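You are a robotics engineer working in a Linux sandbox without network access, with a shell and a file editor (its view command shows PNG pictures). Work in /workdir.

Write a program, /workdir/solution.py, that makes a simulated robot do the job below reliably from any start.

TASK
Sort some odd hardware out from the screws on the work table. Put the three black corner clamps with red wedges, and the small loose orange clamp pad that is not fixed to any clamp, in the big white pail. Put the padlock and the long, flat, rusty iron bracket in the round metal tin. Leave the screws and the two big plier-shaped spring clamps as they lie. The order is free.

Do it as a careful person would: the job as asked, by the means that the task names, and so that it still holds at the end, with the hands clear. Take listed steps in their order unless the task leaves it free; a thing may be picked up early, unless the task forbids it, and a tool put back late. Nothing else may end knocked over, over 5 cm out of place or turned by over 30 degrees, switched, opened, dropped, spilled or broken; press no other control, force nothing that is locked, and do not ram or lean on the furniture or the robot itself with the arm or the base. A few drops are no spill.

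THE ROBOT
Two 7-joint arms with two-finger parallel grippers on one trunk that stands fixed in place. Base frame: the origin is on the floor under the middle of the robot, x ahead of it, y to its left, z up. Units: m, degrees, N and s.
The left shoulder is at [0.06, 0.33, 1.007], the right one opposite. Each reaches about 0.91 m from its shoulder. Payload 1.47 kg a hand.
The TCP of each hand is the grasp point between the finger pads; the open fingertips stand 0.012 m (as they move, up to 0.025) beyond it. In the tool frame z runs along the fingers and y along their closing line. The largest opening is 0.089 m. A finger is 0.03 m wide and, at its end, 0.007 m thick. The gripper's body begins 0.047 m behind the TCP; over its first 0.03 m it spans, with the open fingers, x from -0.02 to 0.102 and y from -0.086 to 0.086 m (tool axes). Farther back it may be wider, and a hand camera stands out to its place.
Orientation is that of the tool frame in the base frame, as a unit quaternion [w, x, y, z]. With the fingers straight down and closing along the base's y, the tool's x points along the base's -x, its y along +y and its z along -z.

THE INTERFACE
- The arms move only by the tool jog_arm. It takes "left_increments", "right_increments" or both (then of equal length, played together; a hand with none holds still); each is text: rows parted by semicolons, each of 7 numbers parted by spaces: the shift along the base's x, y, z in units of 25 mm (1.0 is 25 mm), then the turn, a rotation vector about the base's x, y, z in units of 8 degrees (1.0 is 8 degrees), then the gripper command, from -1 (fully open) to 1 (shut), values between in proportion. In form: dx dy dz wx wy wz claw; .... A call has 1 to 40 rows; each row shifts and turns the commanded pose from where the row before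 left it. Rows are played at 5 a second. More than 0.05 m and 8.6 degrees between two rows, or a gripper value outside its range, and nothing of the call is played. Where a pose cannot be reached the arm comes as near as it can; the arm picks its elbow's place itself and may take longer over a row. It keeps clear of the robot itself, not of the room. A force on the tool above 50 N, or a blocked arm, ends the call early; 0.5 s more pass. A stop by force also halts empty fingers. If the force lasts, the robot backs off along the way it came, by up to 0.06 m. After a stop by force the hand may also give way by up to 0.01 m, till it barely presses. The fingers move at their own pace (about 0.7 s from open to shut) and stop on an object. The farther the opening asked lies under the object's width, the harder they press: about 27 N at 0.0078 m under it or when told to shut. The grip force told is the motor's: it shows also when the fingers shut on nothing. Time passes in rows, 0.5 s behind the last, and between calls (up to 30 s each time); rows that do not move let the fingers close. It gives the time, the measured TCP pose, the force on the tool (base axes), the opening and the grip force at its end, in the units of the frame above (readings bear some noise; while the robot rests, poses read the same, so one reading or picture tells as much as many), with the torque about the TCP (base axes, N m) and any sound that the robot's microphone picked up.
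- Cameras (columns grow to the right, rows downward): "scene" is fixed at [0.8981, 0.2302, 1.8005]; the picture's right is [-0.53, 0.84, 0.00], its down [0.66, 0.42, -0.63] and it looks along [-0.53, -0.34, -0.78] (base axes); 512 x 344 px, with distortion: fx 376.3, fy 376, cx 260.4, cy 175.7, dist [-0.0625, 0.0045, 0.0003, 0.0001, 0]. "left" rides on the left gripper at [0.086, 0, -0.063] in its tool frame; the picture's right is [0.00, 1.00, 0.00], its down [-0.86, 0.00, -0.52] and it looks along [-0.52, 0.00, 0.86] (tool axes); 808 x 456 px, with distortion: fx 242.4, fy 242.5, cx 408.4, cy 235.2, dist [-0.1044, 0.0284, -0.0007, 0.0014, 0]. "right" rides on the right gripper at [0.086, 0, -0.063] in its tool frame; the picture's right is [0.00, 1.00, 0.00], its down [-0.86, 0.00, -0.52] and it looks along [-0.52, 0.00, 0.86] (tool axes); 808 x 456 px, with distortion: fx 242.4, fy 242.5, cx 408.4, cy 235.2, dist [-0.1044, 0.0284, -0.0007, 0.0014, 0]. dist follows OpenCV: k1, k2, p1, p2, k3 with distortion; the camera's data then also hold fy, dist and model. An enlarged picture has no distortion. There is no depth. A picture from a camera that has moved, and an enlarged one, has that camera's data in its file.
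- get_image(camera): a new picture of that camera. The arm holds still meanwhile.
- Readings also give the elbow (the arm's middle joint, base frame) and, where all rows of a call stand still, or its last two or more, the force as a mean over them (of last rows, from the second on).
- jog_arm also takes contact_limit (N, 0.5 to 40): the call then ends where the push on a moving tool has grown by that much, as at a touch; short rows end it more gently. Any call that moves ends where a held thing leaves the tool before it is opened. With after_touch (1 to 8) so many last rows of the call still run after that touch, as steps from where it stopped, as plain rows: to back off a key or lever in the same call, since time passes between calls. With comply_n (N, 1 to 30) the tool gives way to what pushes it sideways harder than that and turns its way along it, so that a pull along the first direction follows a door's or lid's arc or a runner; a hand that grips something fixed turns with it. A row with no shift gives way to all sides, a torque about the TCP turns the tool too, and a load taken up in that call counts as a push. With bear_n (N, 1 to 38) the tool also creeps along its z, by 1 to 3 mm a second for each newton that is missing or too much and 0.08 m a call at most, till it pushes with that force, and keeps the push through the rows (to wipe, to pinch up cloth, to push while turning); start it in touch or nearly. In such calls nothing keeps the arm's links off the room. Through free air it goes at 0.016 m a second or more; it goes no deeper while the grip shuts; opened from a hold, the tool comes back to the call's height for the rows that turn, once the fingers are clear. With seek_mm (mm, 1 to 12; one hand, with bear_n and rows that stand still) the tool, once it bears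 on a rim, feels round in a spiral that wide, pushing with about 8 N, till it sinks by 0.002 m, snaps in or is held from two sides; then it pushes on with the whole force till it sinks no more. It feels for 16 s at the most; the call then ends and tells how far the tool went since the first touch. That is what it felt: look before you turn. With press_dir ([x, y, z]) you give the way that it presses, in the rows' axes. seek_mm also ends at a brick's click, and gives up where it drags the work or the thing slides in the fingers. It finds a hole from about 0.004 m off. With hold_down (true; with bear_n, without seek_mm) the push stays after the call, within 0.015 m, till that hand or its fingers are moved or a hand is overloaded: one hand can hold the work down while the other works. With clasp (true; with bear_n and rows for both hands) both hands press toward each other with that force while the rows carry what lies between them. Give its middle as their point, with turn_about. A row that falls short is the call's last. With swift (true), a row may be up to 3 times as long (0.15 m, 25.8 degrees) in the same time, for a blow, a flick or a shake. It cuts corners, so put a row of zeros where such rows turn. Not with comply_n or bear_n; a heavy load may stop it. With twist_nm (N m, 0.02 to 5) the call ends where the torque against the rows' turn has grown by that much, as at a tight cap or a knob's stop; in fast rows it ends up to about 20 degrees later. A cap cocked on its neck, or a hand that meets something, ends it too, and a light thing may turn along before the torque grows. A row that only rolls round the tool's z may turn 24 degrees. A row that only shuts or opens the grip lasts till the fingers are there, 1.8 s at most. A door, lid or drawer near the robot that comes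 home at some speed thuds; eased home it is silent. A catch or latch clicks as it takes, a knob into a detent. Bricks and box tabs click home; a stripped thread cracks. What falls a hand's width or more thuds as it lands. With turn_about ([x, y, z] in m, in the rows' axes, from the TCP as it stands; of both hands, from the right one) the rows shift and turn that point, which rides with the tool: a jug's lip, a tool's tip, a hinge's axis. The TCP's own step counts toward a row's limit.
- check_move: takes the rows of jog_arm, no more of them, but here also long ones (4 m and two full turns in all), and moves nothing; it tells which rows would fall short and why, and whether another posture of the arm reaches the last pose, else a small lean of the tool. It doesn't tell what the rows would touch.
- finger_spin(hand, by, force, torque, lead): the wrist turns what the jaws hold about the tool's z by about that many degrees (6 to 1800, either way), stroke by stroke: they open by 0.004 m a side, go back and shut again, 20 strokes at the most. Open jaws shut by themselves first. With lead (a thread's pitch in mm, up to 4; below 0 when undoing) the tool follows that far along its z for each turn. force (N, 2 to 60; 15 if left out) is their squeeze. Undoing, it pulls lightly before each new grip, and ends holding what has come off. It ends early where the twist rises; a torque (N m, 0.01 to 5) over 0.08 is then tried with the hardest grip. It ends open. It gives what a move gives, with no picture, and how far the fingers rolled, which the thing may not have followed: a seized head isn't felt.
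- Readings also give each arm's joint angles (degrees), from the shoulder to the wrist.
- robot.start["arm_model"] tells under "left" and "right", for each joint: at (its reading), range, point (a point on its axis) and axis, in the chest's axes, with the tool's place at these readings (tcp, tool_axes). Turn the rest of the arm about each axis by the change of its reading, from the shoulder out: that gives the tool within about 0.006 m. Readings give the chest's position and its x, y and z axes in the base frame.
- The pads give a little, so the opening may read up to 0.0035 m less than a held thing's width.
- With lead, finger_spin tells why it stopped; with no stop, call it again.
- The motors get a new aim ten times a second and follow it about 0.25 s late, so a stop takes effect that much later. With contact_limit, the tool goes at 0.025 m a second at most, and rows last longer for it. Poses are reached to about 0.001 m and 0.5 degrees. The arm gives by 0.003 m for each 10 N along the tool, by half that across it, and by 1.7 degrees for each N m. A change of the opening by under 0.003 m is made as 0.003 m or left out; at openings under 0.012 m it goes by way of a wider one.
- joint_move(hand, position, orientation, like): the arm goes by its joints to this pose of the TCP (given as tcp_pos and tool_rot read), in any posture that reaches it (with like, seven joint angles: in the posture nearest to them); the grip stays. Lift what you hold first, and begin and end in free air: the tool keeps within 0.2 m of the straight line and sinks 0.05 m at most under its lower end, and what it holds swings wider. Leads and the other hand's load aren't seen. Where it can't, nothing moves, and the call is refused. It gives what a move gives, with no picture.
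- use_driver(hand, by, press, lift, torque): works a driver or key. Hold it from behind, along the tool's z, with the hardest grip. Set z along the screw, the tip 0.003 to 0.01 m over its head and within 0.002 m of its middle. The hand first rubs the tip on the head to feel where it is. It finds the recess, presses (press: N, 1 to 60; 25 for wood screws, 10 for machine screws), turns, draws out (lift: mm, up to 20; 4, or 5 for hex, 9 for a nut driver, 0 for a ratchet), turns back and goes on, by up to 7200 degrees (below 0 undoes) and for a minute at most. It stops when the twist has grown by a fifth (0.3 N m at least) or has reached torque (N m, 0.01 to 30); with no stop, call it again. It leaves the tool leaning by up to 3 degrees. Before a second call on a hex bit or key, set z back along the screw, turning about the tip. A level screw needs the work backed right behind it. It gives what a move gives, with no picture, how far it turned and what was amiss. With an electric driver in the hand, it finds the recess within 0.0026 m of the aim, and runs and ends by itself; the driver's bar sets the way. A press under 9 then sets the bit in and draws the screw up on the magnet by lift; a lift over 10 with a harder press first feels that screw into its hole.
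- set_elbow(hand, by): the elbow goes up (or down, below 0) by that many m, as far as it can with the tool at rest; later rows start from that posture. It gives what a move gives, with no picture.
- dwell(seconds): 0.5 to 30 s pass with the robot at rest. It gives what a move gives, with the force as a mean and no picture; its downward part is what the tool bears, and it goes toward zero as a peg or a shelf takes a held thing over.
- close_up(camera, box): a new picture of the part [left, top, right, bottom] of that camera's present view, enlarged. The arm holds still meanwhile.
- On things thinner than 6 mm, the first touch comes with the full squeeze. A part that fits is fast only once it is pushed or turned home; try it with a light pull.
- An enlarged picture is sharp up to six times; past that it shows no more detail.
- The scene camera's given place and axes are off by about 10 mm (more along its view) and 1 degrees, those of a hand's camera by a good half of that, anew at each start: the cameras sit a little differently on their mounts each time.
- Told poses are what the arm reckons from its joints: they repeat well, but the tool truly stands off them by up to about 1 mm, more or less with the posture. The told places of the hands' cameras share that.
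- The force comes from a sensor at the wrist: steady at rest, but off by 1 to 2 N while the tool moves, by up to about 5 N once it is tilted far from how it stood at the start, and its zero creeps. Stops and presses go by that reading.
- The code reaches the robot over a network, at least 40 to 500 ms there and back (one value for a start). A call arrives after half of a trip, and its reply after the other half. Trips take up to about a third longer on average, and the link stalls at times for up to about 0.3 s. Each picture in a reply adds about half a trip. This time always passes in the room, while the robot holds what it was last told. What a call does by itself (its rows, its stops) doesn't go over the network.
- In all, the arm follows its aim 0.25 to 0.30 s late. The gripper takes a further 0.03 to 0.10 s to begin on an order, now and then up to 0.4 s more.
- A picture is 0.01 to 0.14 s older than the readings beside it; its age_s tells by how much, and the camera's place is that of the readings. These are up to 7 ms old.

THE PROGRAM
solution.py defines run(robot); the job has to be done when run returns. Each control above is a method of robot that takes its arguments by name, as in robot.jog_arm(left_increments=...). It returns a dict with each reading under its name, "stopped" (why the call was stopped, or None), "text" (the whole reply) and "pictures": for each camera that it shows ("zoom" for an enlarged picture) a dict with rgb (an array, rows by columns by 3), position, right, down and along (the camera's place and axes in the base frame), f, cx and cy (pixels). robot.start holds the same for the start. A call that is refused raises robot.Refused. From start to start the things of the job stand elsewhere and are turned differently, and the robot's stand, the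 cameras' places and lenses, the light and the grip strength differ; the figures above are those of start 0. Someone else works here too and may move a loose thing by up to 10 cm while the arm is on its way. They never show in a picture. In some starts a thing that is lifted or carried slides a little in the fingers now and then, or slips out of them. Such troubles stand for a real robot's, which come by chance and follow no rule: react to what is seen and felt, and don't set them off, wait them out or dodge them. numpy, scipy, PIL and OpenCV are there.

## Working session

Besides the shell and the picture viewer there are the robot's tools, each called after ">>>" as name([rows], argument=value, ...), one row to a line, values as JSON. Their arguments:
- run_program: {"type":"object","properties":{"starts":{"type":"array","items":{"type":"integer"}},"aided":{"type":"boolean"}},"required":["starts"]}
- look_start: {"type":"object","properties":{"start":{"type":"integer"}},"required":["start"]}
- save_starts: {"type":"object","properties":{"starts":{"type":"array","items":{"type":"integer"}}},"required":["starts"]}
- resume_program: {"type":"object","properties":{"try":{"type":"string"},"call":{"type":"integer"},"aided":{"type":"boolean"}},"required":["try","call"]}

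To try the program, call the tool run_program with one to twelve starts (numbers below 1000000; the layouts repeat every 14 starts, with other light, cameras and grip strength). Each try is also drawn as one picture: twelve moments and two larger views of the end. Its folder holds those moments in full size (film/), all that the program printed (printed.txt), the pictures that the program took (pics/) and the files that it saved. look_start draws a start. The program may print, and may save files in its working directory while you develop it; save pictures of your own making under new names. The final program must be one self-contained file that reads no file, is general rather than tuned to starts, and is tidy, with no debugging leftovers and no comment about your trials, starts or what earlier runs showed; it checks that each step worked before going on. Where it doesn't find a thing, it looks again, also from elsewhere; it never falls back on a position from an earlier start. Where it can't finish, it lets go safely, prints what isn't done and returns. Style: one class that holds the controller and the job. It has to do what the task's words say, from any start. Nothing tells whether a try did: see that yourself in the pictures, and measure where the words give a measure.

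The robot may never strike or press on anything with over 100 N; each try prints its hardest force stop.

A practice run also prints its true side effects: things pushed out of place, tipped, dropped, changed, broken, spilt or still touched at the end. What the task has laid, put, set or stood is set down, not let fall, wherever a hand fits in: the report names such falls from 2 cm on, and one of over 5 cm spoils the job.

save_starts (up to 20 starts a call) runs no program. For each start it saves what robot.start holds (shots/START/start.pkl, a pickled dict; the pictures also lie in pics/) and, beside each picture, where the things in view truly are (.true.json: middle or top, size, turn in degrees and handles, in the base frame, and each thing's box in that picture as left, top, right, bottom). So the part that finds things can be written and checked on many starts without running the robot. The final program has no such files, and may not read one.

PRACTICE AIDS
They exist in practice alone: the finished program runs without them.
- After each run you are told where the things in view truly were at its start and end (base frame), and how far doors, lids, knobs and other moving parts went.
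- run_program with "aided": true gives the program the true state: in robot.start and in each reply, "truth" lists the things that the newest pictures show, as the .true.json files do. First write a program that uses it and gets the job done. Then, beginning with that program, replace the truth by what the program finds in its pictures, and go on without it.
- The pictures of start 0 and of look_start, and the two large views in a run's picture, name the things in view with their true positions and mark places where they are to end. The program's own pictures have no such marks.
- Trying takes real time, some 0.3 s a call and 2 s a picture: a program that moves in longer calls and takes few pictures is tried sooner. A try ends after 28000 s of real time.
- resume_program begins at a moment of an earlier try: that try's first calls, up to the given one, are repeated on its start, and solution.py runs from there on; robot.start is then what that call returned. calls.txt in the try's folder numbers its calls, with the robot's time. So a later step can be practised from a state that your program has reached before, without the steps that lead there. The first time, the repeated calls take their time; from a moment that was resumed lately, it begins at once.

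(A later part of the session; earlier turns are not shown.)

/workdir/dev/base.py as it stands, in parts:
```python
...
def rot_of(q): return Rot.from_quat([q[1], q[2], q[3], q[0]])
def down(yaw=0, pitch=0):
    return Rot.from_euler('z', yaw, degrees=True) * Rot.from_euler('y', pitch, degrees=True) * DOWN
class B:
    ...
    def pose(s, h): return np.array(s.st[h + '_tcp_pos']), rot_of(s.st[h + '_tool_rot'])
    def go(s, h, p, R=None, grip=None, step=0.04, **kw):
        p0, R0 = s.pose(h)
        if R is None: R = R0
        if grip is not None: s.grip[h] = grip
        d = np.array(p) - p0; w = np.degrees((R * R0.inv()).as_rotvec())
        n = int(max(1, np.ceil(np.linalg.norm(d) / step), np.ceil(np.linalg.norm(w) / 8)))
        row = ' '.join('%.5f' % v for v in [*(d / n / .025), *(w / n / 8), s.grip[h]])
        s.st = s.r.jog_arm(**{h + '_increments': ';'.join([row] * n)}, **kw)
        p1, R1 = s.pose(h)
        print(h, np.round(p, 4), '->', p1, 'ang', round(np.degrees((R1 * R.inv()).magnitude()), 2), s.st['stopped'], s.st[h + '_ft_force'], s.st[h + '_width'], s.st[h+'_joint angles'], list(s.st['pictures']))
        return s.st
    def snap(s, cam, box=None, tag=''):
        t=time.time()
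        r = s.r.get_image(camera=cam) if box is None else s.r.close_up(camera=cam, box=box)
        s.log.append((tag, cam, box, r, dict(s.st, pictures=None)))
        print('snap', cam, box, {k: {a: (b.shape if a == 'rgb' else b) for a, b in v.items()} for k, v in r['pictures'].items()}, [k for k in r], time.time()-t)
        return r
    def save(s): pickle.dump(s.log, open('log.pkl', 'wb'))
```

>>> run_program(starts=[0], aided=true)

```text
start 0: the program ran to its end; ended at 15 s after 14 calls; force stops 0; side effects: none; picture: runs/002_start0/film.png
truly, at the start (base frame, m): padlock middle [0.694, -0.325, 0.809], turned -35.0 degrees; sorting tin middle [0.467, -0.17, 0.829], turned -90.0 degrees; corner clamp middle [0.627, -0.195, 0.817], turned 178.0 degrees; white pail middle [0.482, 0.14, 0.9], turned -90.0 degrees; corner clamp middle [0.644, -0.138, 0.817], turned 108.0 degrees; corner clamp middle [0.694, -0.109, 0.817], turned -60.0 degrees; orange clamp pad middle [0.45, -0.335, 0.807], turned -92.0 degrees; rusty iron bracket middle [0.513, -0.029, 0.806], turned -168.0 degrees
truly, at the end (base frame, m): padlock middle [0.694, -0.325, 0.809], turned -35.0 degrees; sorting tin middle [0.467, -0.17, 0.829], turned -90.0 degrees; corner clamp middle [0.627, -0.195, 0.817], turned 178.0 degrees; white pail middle [0.482, 0.14, 0.9], turned -90.0 degrees; corner clamp middle [0.644, -0.138, 0.817], turned 108.0 degrees; corner clamp middle [0.694, -0.109, 0.817], turned -60.0 degrees; orange clamp pad middle [0.45, -0.335, 0.807], turned -92.0 degrees; rusty iron bracket middle [0.513, -0.029, 0.806], turned -168.0 degrees; green plastic end cover middle [0.627, 0.03, 0.806], turned -125.0 degrees; 50 mm yellow wall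 plug middle [0.627, -0.013, 0.804], turned -138.0 degrees; bagged 30 mm crystal button middle [0.582, 0.079, 0.804], turned -90.0 degrees; small clear bag middle [0.583, 0.079, 0.802]; white spacer middle [0.639, 0.01, 0.803], turned -145.0 degrees; clamp handle middle [0.585, -0.102, 0.81], turned to -0.0 degrees (shut 0.0, open 46.0); spring clamp middle [0.544, -0.11, 0.81], turned 102.0 degrees; shelf peg middle [0.644, -0.043, 0.805], turned -140.0 degrees
truly, parts that move: tuck tab turns from 5 (shut) to 100 (open) degrees: 72 at the start, 72 to 72 on the way, 72 at the end; tuck tab turns from 5 (shut) to 100 (open) degrees: 68 at the start, 68 to 68 on the way, 68 at the end; tuck tab turns from 5 (shut) to 100 (open) degrees: 30 at the start, 30 to 30 on the way, 30 at the end; paint-stained carton lid turns from 0 (shut) to 200 (open) degrees: 150 at the start, 150 to 150 on the way, 150 at the end; wide carton lid turns from 0 (shut) to 200 (open) degrees: 163 at the start, 163 to 163 on the way, 163 at the end; side flap turns from 0 (shut) to 200 (open) degrees: 72 at the start, 72 to 72 on the way, 72 at the end; side flap turns from 0 (shut) to 200 (open) degrees: 138 at the start, 138 to 138 on the way, 138 at the end; red clamp wedge slides from 0 (shut) to 20 (open) mm: -0 at the start, -0 to -0 on the way, -0 at the end
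1.  ] -> [ 0.5497 -0.1998  1.0003] ang 0.28 None [0.2, -0.3, -0.3] 0.0887 [46.0, 7.1, -32.9, 104.2, 3.9, 70.0, -168.2] []
snap right None {'right': {'position': array([ 0.464 , -0.2003,  1.0621]), 'right': array([-0.0023,  1.    , -0.0029]), 'down': array([0.8564, 0.0035, 0.5161]), 'along': array([ 0.5161, -0.0013, -0.8565]), 'f': 242.4, 'cx': 408.4, 'cy': 235.2, 'fy': 242.5, 'dist': array([-0.1044,  0.0284, -0.0007,  0.0014,  0.    ]), 'model': 'radial', 'age_s': 0.037, 'rgb': (456, 808, 3)}} ['stopped', 'text', 'taken', 'truth', 'pictures'] 2.288825511932373
snap right [200, 0, 600, 300] {'zoom': {'position': array([ 0.4639, -0.2003,  1.0621]), 'right': array([-0.0022,  1.    , -0.0028]), 'down': array([0.8564, 0.0033, 0.5162]), 'along': array([ 0.5162, -0.0013, -0.8564]), 'f': 334.5, 'cx': 418.3, 'cy': 358.2, 'age_s': 0.021, 'rgb': (455, 808, 3)}} ['stopped', 'text', '1.38 times; it has an f, cx and cy of its own', 'truth', 'pictures'] 2.230820417404175
right [ 0.55 -0.2   1.15] -> [ 0.5502 -0.1993  1.1488] ang 0.28 None [-0.3, 0.4, -0.8] 0.0887 [47.1, 10.8, -37.9, 76.1, 6.7, 95.4, -170.0] []
right [0.55 0.14 1.15] -> [0.5496 0.0089 1.1493] ang 0.32 None [0.0, -0.3, 0.0] 0.0887 [41.1, 42.7, -24.6, 25.0, 18.2, 113.8, -150.2] []
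snap right None {'right': {'position': array([0.4637, 0.0078, 1.2119]), 'right': array([-0.0048,  1.    ,  0.0039]), 'down': array([0.856 , 0.0021, 0.517 ]), 'along': array([ 0.5169,  0.0059, -0.856 ]), 'f': 242.4, 'cx': 408.4, 'cy': 235.2, 'fy': 242.5, 'dist': array([-0.1044,  0.0284, -0.0007,  0.0014,  0.    ]), 'model': 'radial', 'age_s': 0.046, 'rgb': (456, 808, 3)}} ['stopped', 'text', 'taken', 'truth', 'pictures'] 2.1315205097198486
snap right [200, 0, 600, 300] {'zoom': {'position': array([0.4638, 0.0077, 1.2119]), 'right': array([-0.0045,  1.    ,  0.0039]), 'down': array([0.856 , 0.0019, 0.517 ]), 'along': array([ 0.5169,  0.0057, -0.856 ]), 'f': 334.5, 'cx': 418.3, 'cy': 358.2, 'age_s': 0.053, 'rgb': (455, 808, 3)}} ['stopped', 'text', '1.38 times; it has an f, cx and cy of its own', 'truth', 'pictures'] 2.4284682273864746
snap scene [80, 180, 380, 344] {'zoom': {'position': array([0.8981, 0.2302, 1.8005]), 'right': array([-0.5349,  0.8449,  0.    ]), 'down': array([ 0.6572,  0.4161, -0.6285]), 'along': array([-0.531 , -0.3362, -0.7778]), 'f': 626.9, 'cx': 308.9, 'cy': 36.4, 'age_s': 0.084, 'rgb': (346, 512, 3)}} ['stopped', 'text', '1.67 times; it has an f, cx and cy of its own', 'truth', 'pictures'] 1.7091002464294434
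```

```bash
cd /workdir; ls -R runs/002_start0 | head -60; cut -c1-400 runs/002_start0/printed.txt | head -60; cat runs/002_start0/calls.txt | cut -c1-200
```

```text
runs/002_start0:
calls.txt
film
film.png
log.pkl
pics
printed.txt
solution.py

runs/002_start0/film:
00_0s.png
01_0s.png
02_6s.png
03_6s.png
04_6s.png
05_6s.png
06_11s.png
07_11s.png
08_11s.png
09_11s.png
10_15s.png
11_15s.png

runs/002_start0/pics:
000_left.json
000_left.png
000_right.json
000_right.png
000_scene.json
000_scene.png
004_right.json
004_right.png
005_zoom.json
005_zoom.png
006_zoom.json
006_zoom.png
007_zoom.json
007_zoom.png
009_right.json
009_right.png
010_zoom.json
010_zoom.png
014_right.json
014_right.png
015_zoom.json
015_zoom.png
016_zoom.json
016_zoom.png
[{'name': 'padlock', 'centre': [0.694, -0.325, 0.809], 'size': [0.038, 0.062, 0.017], 'yaw': -35.0, 'tilt': 0, 'foot_top_z': [0.8, 0.817]}, {'name': 'sorting tin', 'centre': [0.467, -0.17, 0.829], 'size': [0.091, 0.089, 0.057], 'yaw': -90.0, 'tilt': 0, 'foot_top_z': [0.8, 0.857]}, {'name': 'corner clamp', 'centre': [0.627, -0.195, 0.817], 'size': [0.076, 0.052, 0.034], 'yaw': 178.0, 'tilt': 0, 'fo
left [0.3  0.4  1.28] -> [0.3005 0.3996 1.2795] ang 0.23 None [0.2, 0.0, -0.3] 0.0887 [47.0, -36.0, -27.7, 86.5, -19.2, 124.6, -167.3] []
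t: 2.5
left_tcp_pos: [0.3005, 0.3996, 1.2795]
left_tool_rot: [0.0, 0.0, 1.0, -0.002]
left_ft_force: [0.2, 0.0, -0.3]
left_torque: [-0.02, 0.02, 0.01]
left_width: 0.0887
left_gripper_force: 0.1
left_joint angles: [47.0, -36.0, -27.7, 86.5, -19.2, 124.6, -167.3]
left_elbow: [-0.0141, 0.4449, 1.271]
right_tcp_pos: [0.2425, -0.2086, 1.3112]
right_tool_rot: [-0.002, 0.001, 1.0, 0.003]
right_ft_force: [-0.4, -0.3, 0.0]
right_torque: [0.03, -0.06, 0.0]
right_width: 0.0887
right_gripper_force: 0.1
right_joint angles: [56.3, -27.9, -10.5, 80.3, -5.7, 127.0, -136.4]
right_elbow: [0.0171, -0.4109, 1.2899]
left joints allow a turn about the tool's z of: [60.0, -360.0]
chest position: [0.0001, -0.0001, 1.0071]
chest axes: [[1.0, 0.0, 0.0], [0.0, 1.0, 0.0002], [0.0, -0.0002, 1.0]]
right [ 0.55 -0.2   1.15] -> [ 0.5495 -0.1992  1.1513] ang 0.34 None [0.0, -0.1, -0.1] 0.0887 [45.9, 10.4, -36.1, 75.9, 6.0, 95.5, -169.1] []
snap right None {'right': {'position': array([ 0.4632, -0.1995,  1.2133]), 'right': array([ 0.003 ,  1.    , -0.0019]), 'down': array([ 0.8548, -0.0016,  0.5189]), 'along': array([ 0.5189, -0.0032, -0.8548]), 'f': 242.4, 'cx': 408.4, 'cy': 235.2, 'fy': 242.5, 'dist': array([-0.1044,  0.0284, -0.0007,  0.0014,  0.    ]), 'model': 'radial', 'age_s': 0.022, 'rgb': (456, 808, 3)}} ['stopped', 'text', 
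taken
snap right [270, 40, 540, 220] {'zoom': {'position': array([ 0.4632, -0.1995,  1.2132]), 'right': array([ 0.0031,  1.    , -0.002 ]), 'down': array([ 0.8549, -0.0016,  0.5188]), 'along': array([ 0.5188, -0.0033, -0.8549]), 'f': 559.0, 'cx': 414.3, 'cy': 490.3, 'age_s': 0.043, 'rgb': (455, 808, 3)}} ['stopped', 'text', '2.31 times; it has an f, cx and cy of its own', 'truth', 'pictures'] 2.43911528
2.31 times; it has an f, cx and cy of its own
snap right [200, 0, 600, 300] {'zoom': {'position': array([ 0.4633, -0.1995,  1.2132]), 'right': array([ 0.0031,  1.    , -0.0021]), 'down': array([ 0.8549, -0.0016,  0.5188]), 'along': array([ 0.5188, -0.0034, -0.8549]), 'f': 334.5, 'cx': 418.3, 'cy': 358.2, 'age_s': 0.027, 'rgb': (455, 808, 3)}} ['stopped', 'text', '1.38 times; it has an f, cx and cy of its own', 'truth', 'pictures'] 2.484515905
snap right [350, 100, 450, 200] {'zoom': {'position': array([ 0.4633, -0.1995,  1.2132]), 'right': array([ 0.0031,  1.    , -0.002 ]), 'down': array([ 0.8549, -0.0016,  0.5188]), 'along': array([ 0.5188, -0.0034, -0.8549]), 'f': 1052.1, 'cx': 442.8, 'cy': 608.3, 'age_s': 0.021, 'rgb': (455, 808, 3)}} ['stopped', 'text', '4.34 times; it has an f, cx and cy of its own', 'truth', 'pictures'] 1.893371
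right [ 0.55 -0.2   1.  ] -> [ 0.5497 -0.1998  1.0003] ang 0.28 None [0.2, -0.3, -0.3] 0.0887 [46.0, 7.1, -32.9, 104.2, 3.9, 70.0, -168.2] []
snap right None {'right': {'position': array([ 0.464 , -0.2003,  1.0621]), 'right': array([-0.0023,  1.    , -0.0029]), 'down': array([0.8564, 0.0035, 0.5161]), 'along': array([ 0.5161, -0.0013, -0.8565]), 'f': 242.4, 'cx': 408.4, 'cy': 235.2, 'fy': 242.5, 'dist': array([-0.1044,  0.0284, -0.0007,  0.0014,  0.    ]), 'model': 'radial', 'age_s': 0.037, 'rgb': (456, 808, 3)}} ['stopped', 'text', 'ta
snap right [200, 0, 600, 300] {'zoom': {'position': array([ 0.4639, -0.2003,  1.0621]), 'right': array([-0.0022,  1.    , -0.0028]), 'down': array([0.8564, 0.0033, 0.5162]), 'along': array([ 0.5162, -0.0013, -0.8564]), 'f': 334.5, 'cx': 418.3, 'cy': 358.2, 'age_s': 0.021, 'rgb': (455, 808, 3)}} ['stopped', 'text', '1.38 times; it has an f, cx and cy of its own', 'truth', 'pictures'] 2.230820417404
right [ 0.55 -0.2   1.15] -> [ 0.5502 -0.1993  1.1488] ang 0.28 None [-0.3, 0.4, -0.8] 0.0887 [47.1, 10.8, -37.9, 76.1, 6.7, 95.4, -170.0] []
right [0.55 0.14 1.15] -> [0.5496 0.0089 1.1493] ang 0.32 None [0.0, -0.3, 0.0] 0.0887 [41.1, 42.7, -24.6, 25.0, 18.2, 113.8, -150.2] []
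snap right None {'right': {'position': array([0.4637, 0.0078, 1.2119]), 'right': array([-0.0048,  1.    ,  0.0039]), 'down': array([0.856 , 0.0021, 0.517 ]), 'along': array([ 0.5169,  0.0059, -0.856 ]), 'f': 242.4, 'cx': 408.4, 'cy': 235.2, 'fy': 242.5, 'dist': array([-0.1044,  0.0284, -0.0007,  0.0014,  0.    ]), 'model': 'radial', 'age_s': 0.046, 'rgb': (456, 808, 3)}} ['stopped', 'text', 'taken
snap right [200, 0, 600, 300] {'zoom': {'position': array([0.4638, 0.0077, 1.2119]), 'right': array([-0.0045,  1.    ,  0.0039]), 'down': array([0.856 , 0.0019, 0.517 ]), 'along': array([ 0.5169,  0.0057, -0.856 ]), 'f': 334.5, 'cx': 418.3, 'cy': 358.2, 'age_s': 0.053, 'rgb': (455, 808, 3)}} ['stopped', 'text', '1.38 times; it has an f, cx and cy of its own', 'truth', 'pictures'] 2.428468227386474
snap scene [80, 180, 380, 344] {'zoom': {'position': array([0.8981, 0.2302, 1.8005]), 'right': array([-0.5349,  0.8449,  0.    ]), 'down': array([ 0.6572,  0.4161, -0.6285]), 'along': array([-0.531 , -0.3362, -0.7778]), 'f': 626.9, 'cx': 308.9, 'cy': 36.4, 'age_s': 0.084, 'rgb': (346, 512, 3)}} ['stopped', 'text', '1.67 times; it has an f, cx and cy of its own', 'truth', 'pictures'] 1.709100246429
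1 2.5 s jog_arm
2 5.8 s jog_arm
3 6.1 s get_image
4 6.4 s close_up
5 6.8 s close_up
6 7.1 s close_up
7 8.9 s jog_arm
8 9.2 s get_image
9 9.5 s close_up
10 11.2 s jog_arm
11 13.7 s jog_arm
12 14.0 s get_image
13 14.3 s close_up
14 14.7 s close_up
```

View /workdir/runs/002_start0/film.png

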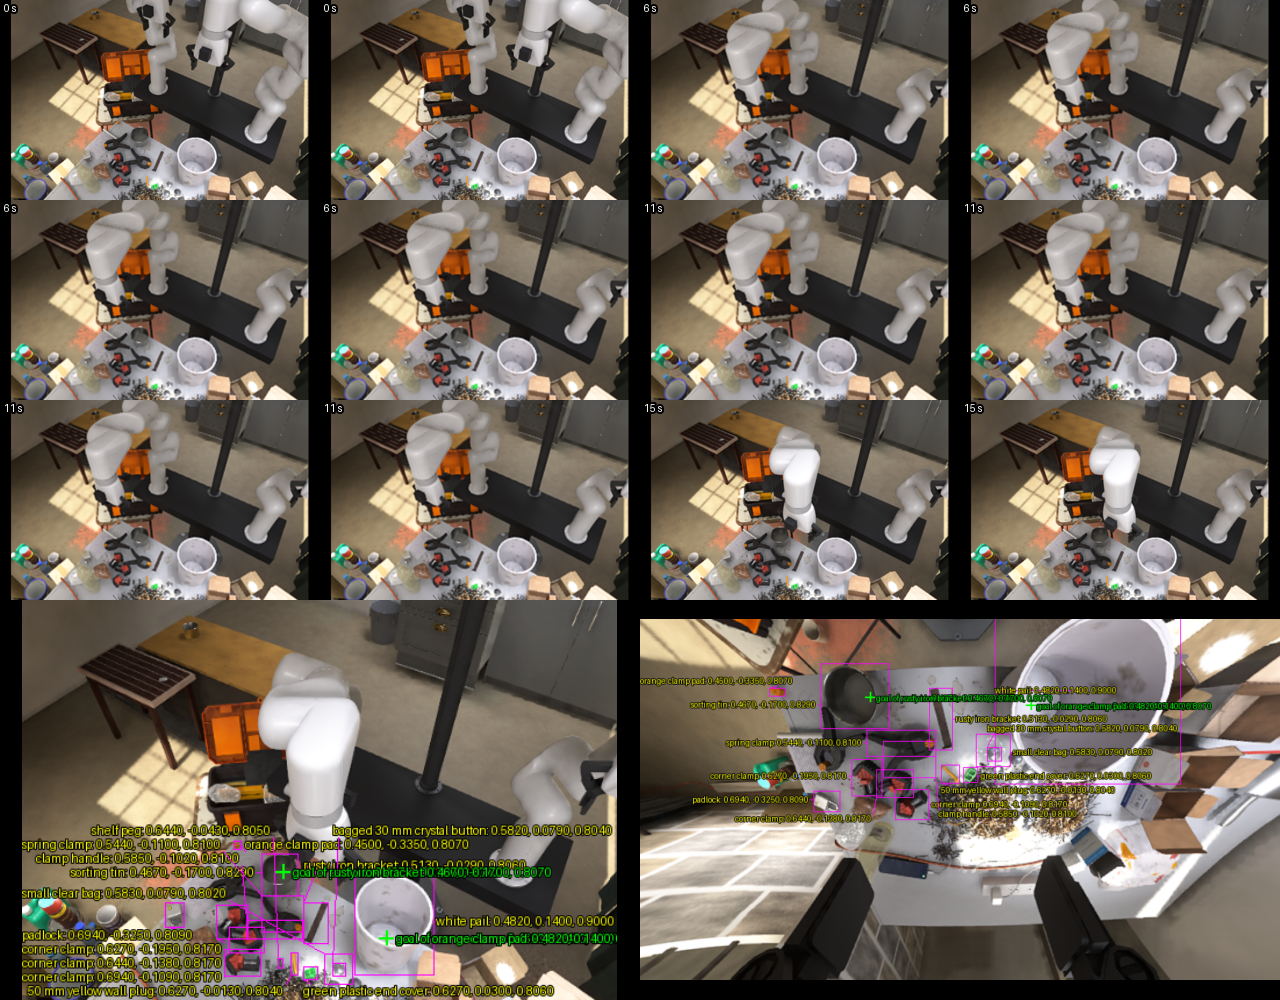

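View /workdir/runs/002_start0/pics/005_zoom.png

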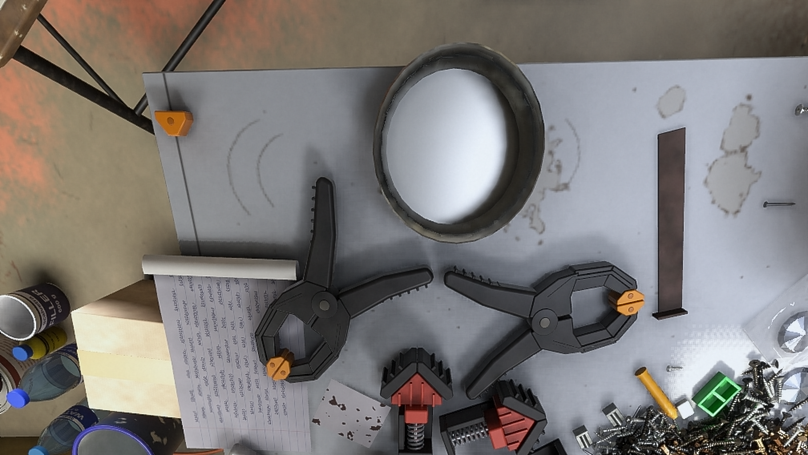

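View /workdir/runs/002_start0/pics/010_zoom.png

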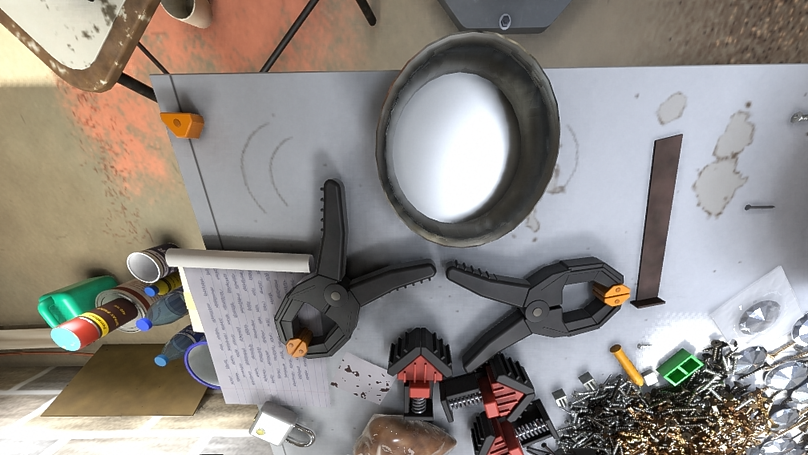

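View /workdir/runs/002_start0/pics/007_zoom.png

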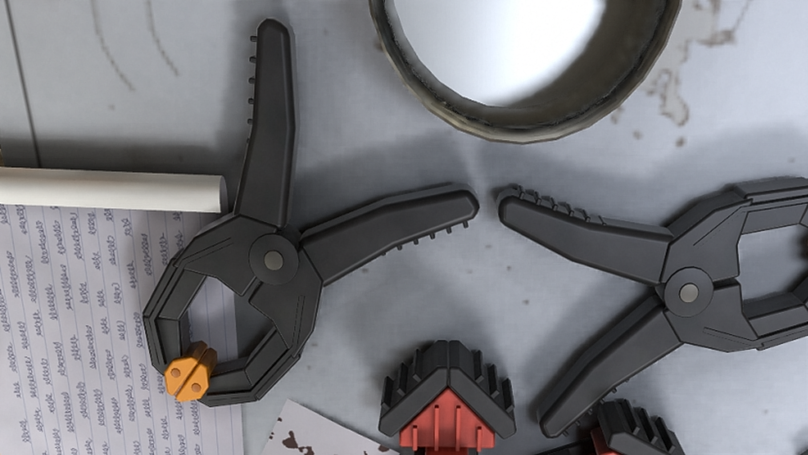

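View /workdir/runs/002_start0/pics/015_zoom.png

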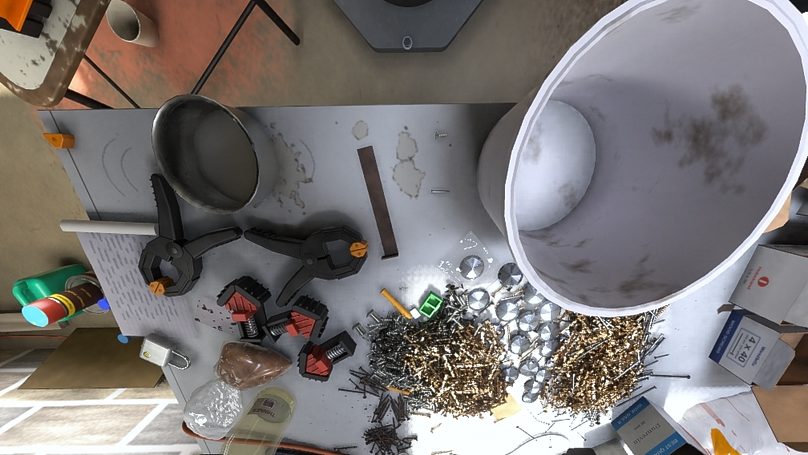

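```bash
cd /workdir && python3 - <<'EOF'
import re
s=open('dev/base.py').read()
s=s.replace("""        print('snap', cam, box, {k: {a: (b.shape if a == 'rgb' else b) for a, b in v.items()} for k, v in r['pictures'].items()}, [k for k in r], time.time()-t)
""","")
s=s.replace("""s.st[h+'_joint angles'], list(s.st['pictures']))""","""s.st[h+'_joint angles'])""")
s+='''    def zoom_at(s, cam, P, size, tag=''):
        c = s.r.start['pictures'][cam]
        if cam == 'scene':
            pos, Rc = np.array(c['position']), np.array([c['right'], c['down'], c['along']])
        else:
            p0, R0 = np.array(s.r.start[cam + '_tcp_pos']), rot_of(s.r.start[cam + '_tool_rot'])
            p, R = s.pose(cam); dR = R * R0.inv()
            pos = p + dR.apply(np.array(c['position']) - p0); Rc = dR.apply(np.array([c['right'], c['down'], c['along']]))
        q = Rc @ (np.array(P) - pos); x, y = q[:2] / q[2]; r2 = x * x + y * y; k = 1 + c['dist'][0] * r2 + c['dist'][1] * r2 * r2
        u, v = c['cx'] + c['f'] * x * k, c['cy'] + c['f'] * y * k; h = size / 2 / q[2] * c['f']
        H, W = c['rgb'].shape[:2]
        return s.snap(cam, [int(max(0, u - h)), int(max(0, v - h)), int(min(W, u + h)), int(min(H, v + h))], tag)
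'''
open('dev/base.py','w').write(s)
EOF
cat dev/base.py > solution.py; cat >> solution.py <<'EOF'
def run(robot):
    b = B(robot)
    b.go('left', [0.30, 0.40, 1.28], down(0))
    b.go('right', [0.60, -0.18, 1.10], down(0,10))
    b.go('right', [0.60, -0.16, 0.98], down(0,0))
    b.zoom_at('right', [0.65,-0.15,0.82], 0.17)
    b.zoom_at('right', [0.694,-0.325,0.81], 0.10)
    b.zoom_at('right', [0.513,-0.029,0.81], 0.13)
    b.zoom_at('right', [0.45,-0.335,0.81], 0.05)
    b.zoom_at('right', [0.75,-0.22,0.92], 0.4)
    b.go('right', [0.60, -0.16, 1.10], down(0,0))
    b.go('right', [0.66, -0.13, 1.12], down(0,-5))
    b.zoom_at('right', [0.65,-0.15,0.82], 0.17)
    b.go('right', [0.42, -0.08, 1.10], down(0,0))
    # view right gripper from the left camera
    R = Rot.from_euler('x', -59, degrees=True) * down(-90)
    b.go('left', [0.42, 0.30, 1.22], down(-90))
    b.go('left', [0.42, 0.25, 1.13], R)
    b.snap('left')
    b.zoom_at('left', [0.42,-0.08,1.18], 0.28)
    b.go('right', [0.42, -0.08, 1.10], down(90,0))
    b.zoom_at('left', [0.42,-0.08,1.18], 0.28)
    b.go('right', [0.42, -0.08, 1.10], down(90,0), grip=0)
    b.zoom_at('left', [0.42,-0.08,1.18], 0.28)
    b.go('right', [0.42, -0.08, 1.10], down(90,0), grip=1)
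    b.zoom_at('left', [0.42,-0.08,1.18], 0.28)
    b.snap('right')
    b.save()
EOF
```

```text
(no output)
```

>>> run_program(starts=[0], aided=true)

```text
start 0: the program ran to its end; ended at 27 s after 23 calls; force stops 0; side effects: none; picture: runs/003_start0/film.png
truly, at the start (base frame, m): padlock middle [0.694, -0.325, 0.809], turned -35.0 degrees; sorting tin middle [0.467, -0.17, 0.829], turned -90.0 degrees; corner clamp middle [0.627, -0.195, 0.817], turned 178.0 degrees; white pail middle [0.482, 0.14, 0.9], turned -90.0 degrees; corner clamp middle [0.644, -0.138, 0.817], turned 108.0 degrees; corner clamp middle [0.694, -0.109, 0.817], turned -60.0 degrees; orange clamp pad middle [0.45, -0.335, 0.807], turned -92.0 degrees; rusty iron bracket middle [0.513, -0.029, 0.806], turned -168.0 degrees
truly, at the end (base frame, m): padlock middle [0.694, -0.325, 0.809], turned -35.0 degrees; sorting tin middle [0.467, -0.17, 0.829], turned -90.0 degrees; corner clamp middle [0.627, -0.195, 0.817], turned 178.0 degrees; white pail middle [0.482, 0.14, 0.9], turned -90.0 degrees; corner clamp middle [0.644, -0.138, 0.817], turned 108.0 degrees; corner clamp middle [0.694, -0.109, 0.817], turned -60.0 degrees; orange clamp pad middle [0.45, -0.335, 0.807], turned -92.0 degrees; rusty iron bracket middle [0.513, -0.029, 0.806], turned -168.0 degrees; tuck tab middle [0.474, 0.253, 0.884], turned to 70.0 degrees (shut 5.0, open 100.0); small carton lid middle [0.5, 0.265, 0.87], turned to 158.0 degrees (shut 0.0, open 200.0); side flap middle [0.463, 0.314, 0.865], turned to 72.0 degrees (shut 0.0, open 200.0); paint-stained carton lid middle [0.419, 0.362, 0.865], turned to 155.2 degrees (shut 0.0, open 200.0); side flap middle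 [0.519, 0.336, 0.866], turned to 152.0 degrees (shut 0.0, open 200.0); side flap middle [0.564, 0.242, 0.872], turned to 112.0 degrees (shut 0.0, open 200.0); spring clamp middle [0.544, -0.11, 0.81], turned 102.0 degrees; side flap middle [0.485, 0.395, 0.863], turned to 128.0 degrees (shut 0.0, open 200.0)
truly, parts that move: tuck tab turns from 5 (shut) to 100 (open) degrees: 72 at the start, 72 to 72 on the way, 72 at the end; tuck tab turns from 5 (shut) to 100 (open) degrees: 68 at the start, 68 to 68 on the way, 68 at the end; tuck tab turns from 5 (shut) to 100 (open) degrees: 30 at the start, 30 to 30 on the way, 30 at the end; paint-stained carton lid turns from 0 (shut) to 200 (open) degrees: 150 at the start, 150 to 155.2 on the way, 155.2 at the end; wide carton lid turns from 0 (shut) to 200 (open) degrees: 163 at the start, 163 to 163 on the way, 163 at the end; side flap turns from 0 (shut) to 200 (open) degrees: 72 at the start, 72 to 72 on the way, 72 at the end; side flap turns from 0 (shut) to 200 (open) degrees: 138 at the start, 138 to 138 on the way, 138 at the end; red clamp wedge slides from 0 (shut) to 20 (open) mm: -0 at the start, -0 to -0 on the way, -0 at the end
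left [0.3  0.4  1.28] -> [0.3005 0.3996 1.2795] ang 0.23 None [0.2, 0.0, -0.3] 0.0887 [47.0, -36.0, -27.7, 86.5, -19.2, 124.6, -167.3]
right [ 0.6  -0.18  1.1 ] -> [ 0.6    -0.1796  1.0992] ang 0.26 None [0.1, -0.8, -0.9] 0.0887 [31.0, 34.8, -32.6, 49.0, 19.3, 110.1, -173.4]
right [ 0.6  -0.16  0.98] -> [ 0.5999 -0.1605  0.9808] ang 0.4 None [0.0, -0.6, 0.0] 0.0887 [46.8, 21.6, -35.8, 90.9, 13.3, 71.8, -171.1]
right [ 0.6  -0.16  1.1 ] -> [ 0.5994 -0.1594  1.1008] ang 0.34 None [-0.1, -0.4, -0.2] 0.0887 [43.9, 23.0, -36.9, 69.3, 13.3, 91.7, -170.2]
right [ 0.66 -0.13  1.12] -> [ 0.6604 -0.1296  1.1196] ang 0.17 None [0.3, 0.2, -0.2] 0.0887 [32.2, 40.1, -32.6, 39.1, 20.1, 99.6, -168.7]
right [ 0.42 -0.08  1.1 ] -> [ 0.42   -0.0807  1.0994] ang 0.43 None [-0.1, -0.1, 0.1] 0.0887 [66.5, -9.0, -28.6, 103.7, -4.7, 84.0, -141.3]
left [0.42 0.3  1.22] -> [0.3921 0.3232 1.2341] ang 21.35 None [0.1, 0.4, -0.3] 0.0887 [141.6, -70.2, -21.9, 80.0, -62.3, 156.6, -175.0]
left [0.42 0.25 1.13] -> [0.4136 0.2625 1.148 ] ang 10.87 None [0.0, 0.5, -0.2] 0.0887 [175.2, -114.2, 20.4, 113.4, -77.0, 149.8, -175.3]
right [ 0.42 -0.08  1.1 ] -> [ 0.4199 -0.0776  1.0985] ang 1.96 None [0.0, 0.6, 0.1] 0.0887 [175.5, -90.8, -30.8, 94.3, -83.9, 149.0, -175.2]
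right [ 0.42 -0.08  1.1 ] -> [ 0.4179 -0.0796  1.0993] ang 1.46 None [0.4, 0.2, -0.2] 0.0445 [175.2, -90.5, -31.0, 94.6, -83.4, 149.2, -175.4]
right [ 0.42 -0.08  1.1 ] -> [ 0.4175 -0.0804  1.1   ] ang 1.39 None [0.3, 0.0, -0.1] 0.0 [175.0, -90.7, -30.8, 94.8, -83.1, 149.0, -175.2]
```

```bash
cd /workdir; ls runs/003_start0/pics/*.png; cat > dev/mont.py <<'EOF'
import sys
from PIL import Image, ImageDraw
out, cols, scale = sys.argv[1], int(sys.argv[2]), float(sys.argv[3])
ims=[Image.open(f).convert('RGB') for f in sys.argv[4:]]
ims=[m.resize((int(m.width*scale),int(m.height*scale)),Image.LANCZOS) for m in ims]
w=max(m.width for m in ims); h=max(m.height for m in ims)
W=Image.new('RGB',(w*cols,h*((len(ims)+cols-1)//cols)))
for i,m in enumerate(ims):
    W.paste(m,(w*(i%cols),h*(i//cols)))
    ImageDraw.Draw(W).text((w*(i%cols)+3,h*(i//cols)+3),sys.argv[4+i].split('/')[-1],fill=(255,255,0))
W.save(out)
EOF
python3 dev/mont.py pics/a.png 2 1 $(ls runs/003_start0/pics/*zoom.png | head -6); python3 dev/mont.py pics/b.png 2 1 $(ls runs/003_start0/pics/*zoom.png | tail -4) $(ls runs/003_start0/pics/*right.png | tail -1) $(ls runs/003_start0/pics/*left.png | tail -1)
```

```text
runs/003_start0/pics/000_left.png
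runs/003_start0/pics/000_right.png
runs/003_start0/pics/000_scene.png
runs/003_start0/pics/005_zoom.png
runs/003_start0/pics/006_zoom.png
runs/003_start0/pics/007_zoom.png
runs/003_start0/pics/008_zoom.png
runs/003_start0/pics/009_zoom.png
runs/003_start0/pics/013_zoom.png
runs/003_start0/pics/018_left.png
runs/003_start0/pics/019_zoom.png
runs/003_start0/pics/022_zoom.png
runs/003_start0/pics/024_zoom.png
runs/003_start0/pics/026_zoom.png
runs/003_start0/pics/027_right.png
```

View /workdir/pics/a.png

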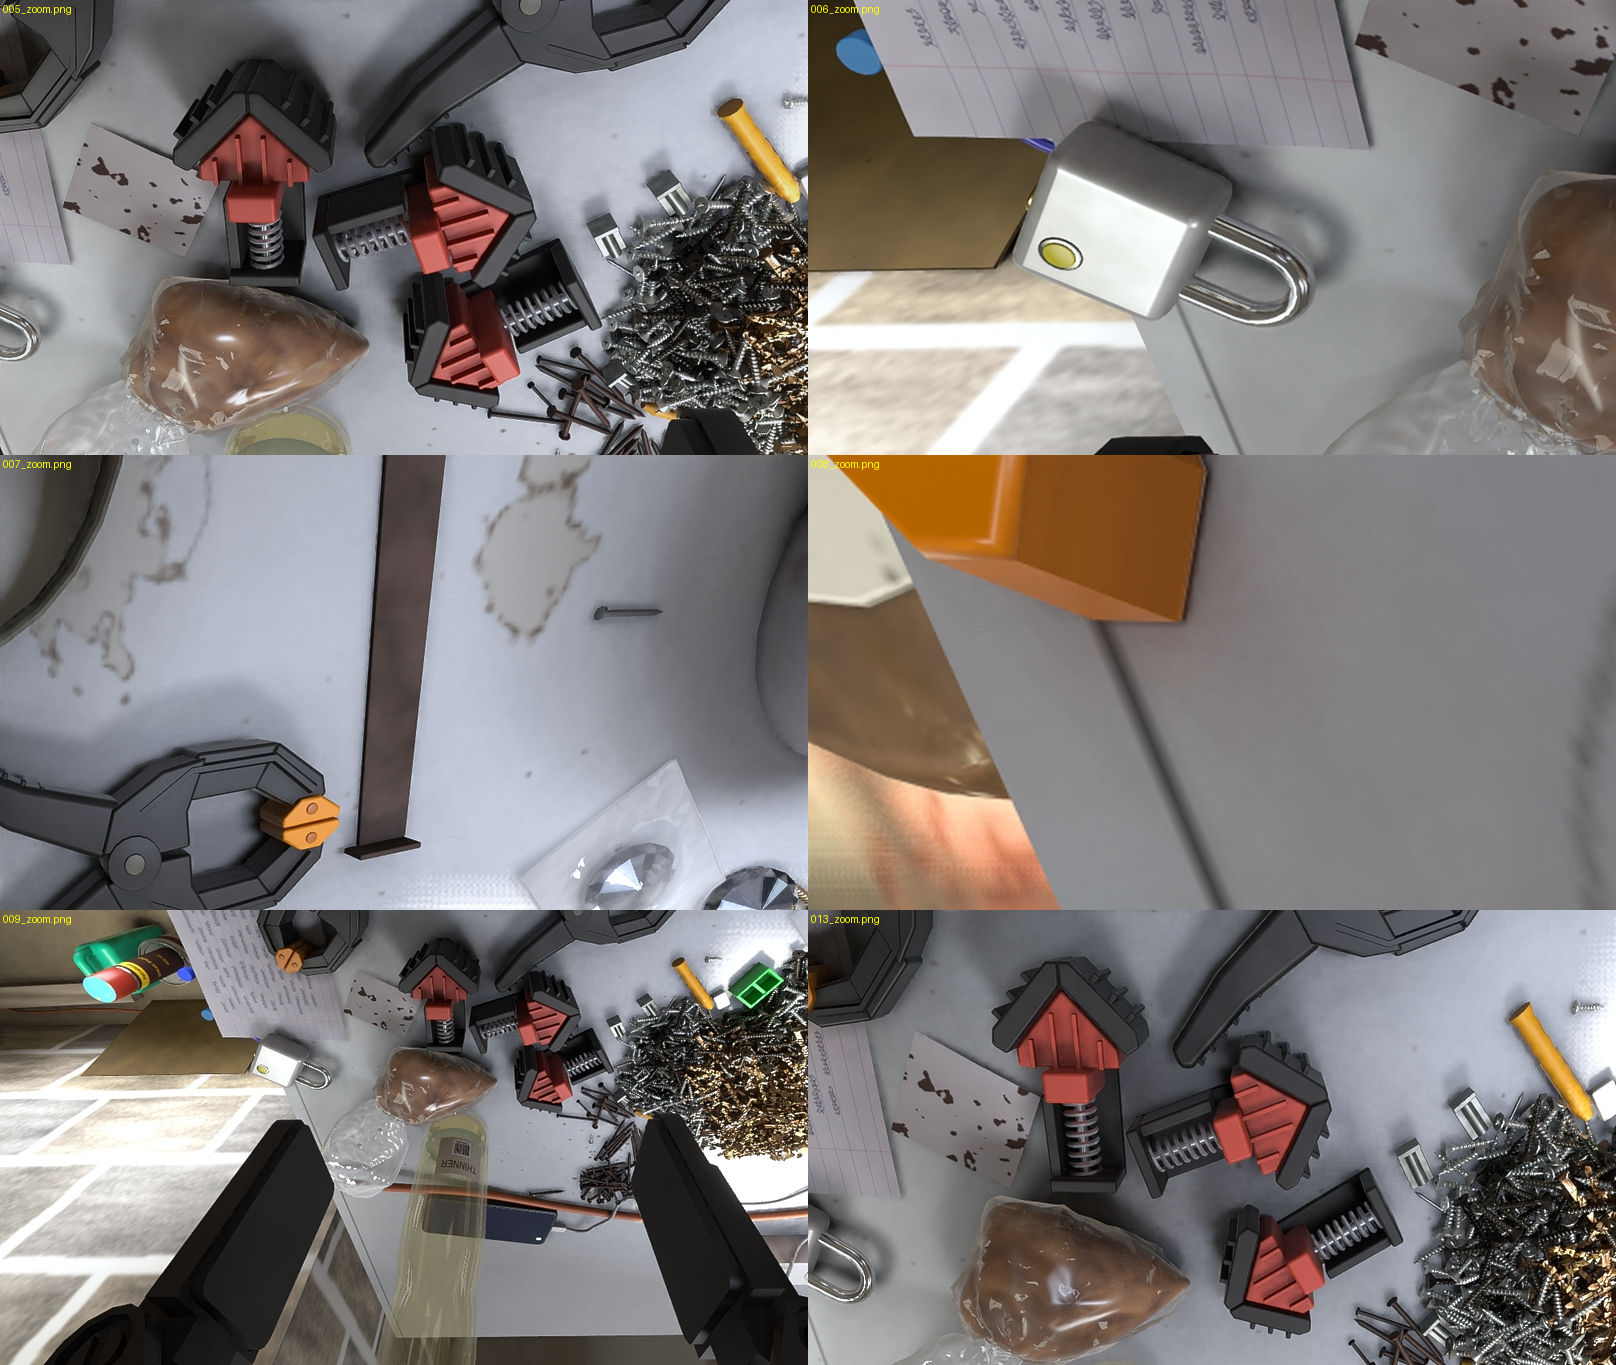

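View /workdir/pics/b.png

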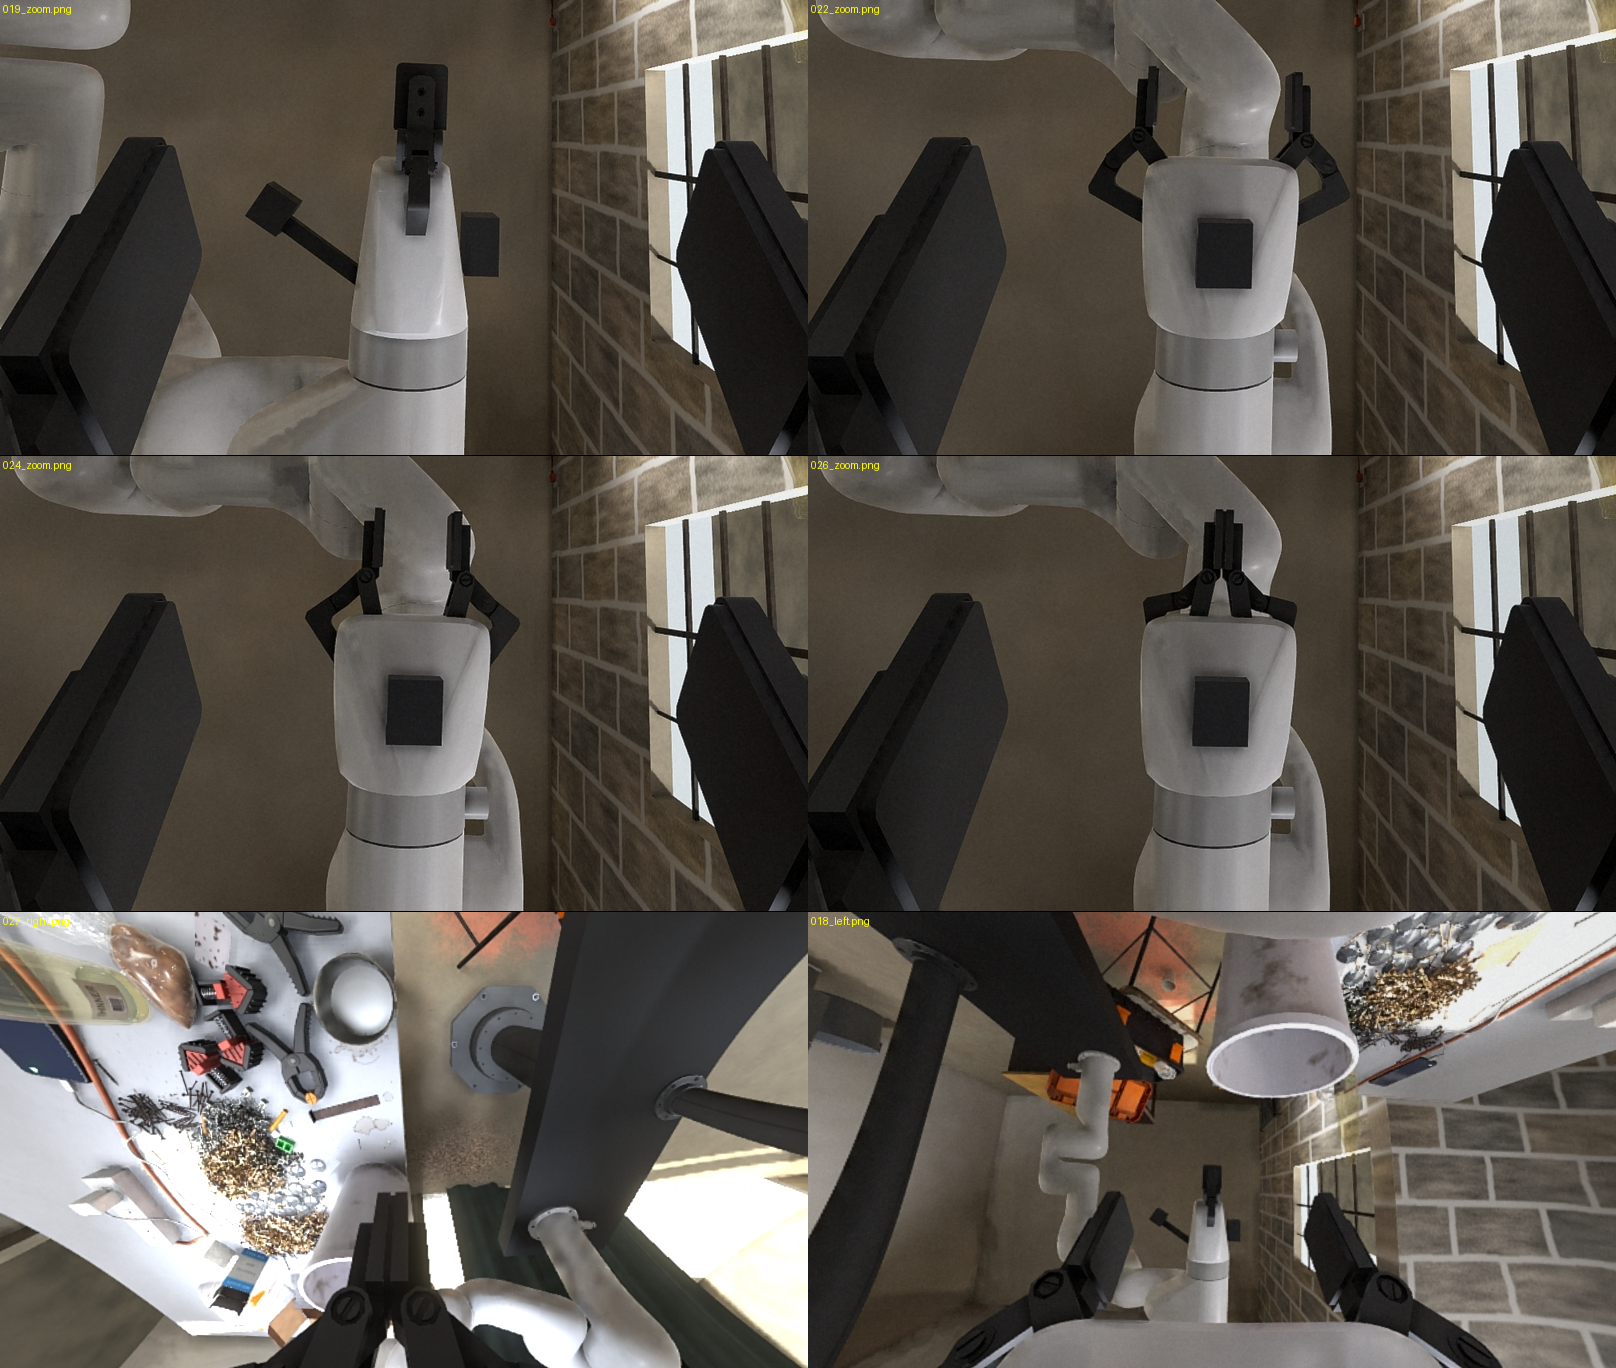

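```bash
cd /workdir; cat > dev/hand.py <<'EOF'
import pickle, numpy as np, cv2, sys
sys.path.insert(0,'dev')
from base import *
log=pickle.load(open('runs/003_start0/log.pkl','rb'))
outs=[]
for i,(tag,cam,box,r,st) in enumerate(log):
    if cam!='left' or box is None: continue
    c=r['pictures']['zoom']; p=np.array(st['right_tcp_pos']); R=rot_of(st['right_tool_rot'])
    Rc=np.array([c['right'],c['down'],c['along']])
    cl=R.inv().apply(c['position']-p); print(cl, st['right_width'])
    a=np.arange(-0.11,0.11,0.0004); z=np.arange(-0.2,0.04,0.0004)
    A,Z=np.meshgrid(a,z)
    if abs(cl[1])>abs(cl[0]): P=np.stack([A,0*A,Z],-1)
    else: P=np.stack([0*A+0.0*np.sign(cl[0]),A,Z],-1)
    q=(R.apply(P.reshape(-1,3))+p-c['position'])@Rc.T
    u=(c['cx']+c['f']*q[:,0]/q[:,2]).reshape(A.shape); v=(c['cy']+c['f']*q[:,1]/q[:,2]).reshape(A.shape)
    im=cv2.remap(c['rgb'],u.astype('f4'),v.astype('f4'),cv2.INTER_CUBIC)
    im=(255*(im/255.)**0.5).astype('u1')
    for k in range(-10,11):
        x=int((k*0.01+0.11)/0.0004); im[:,x]=(im[:,x]*0.7+np.array([0,0,255] if k%5 else [255,0,0])*0.3)
    for k in range(-19,4):
        y=int((k*0.01+0.2)/0.0004); im[y]=(im[y]*0.7+np.array([0,0,255] if k%5 else [255,0,0])*0.3)
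    outs.append(im)
cv2.imwrite('pics/a.png',np.vstack([np.hstack(outs[:2]),np.hstack(outs[2:])])[...,::-1])
EOF
python3 dev/hand.py
```

```text
[ 0.01409482  0.44752246 -0.02554991] 0.0887
[-0.44367723  0.02778535 -0.02664238] 0.0887
[-0.44578508  0.02131883 -0.02918312] 0.0445
[-0.44682503  0.02101042 -0.02455589] 0.0
```

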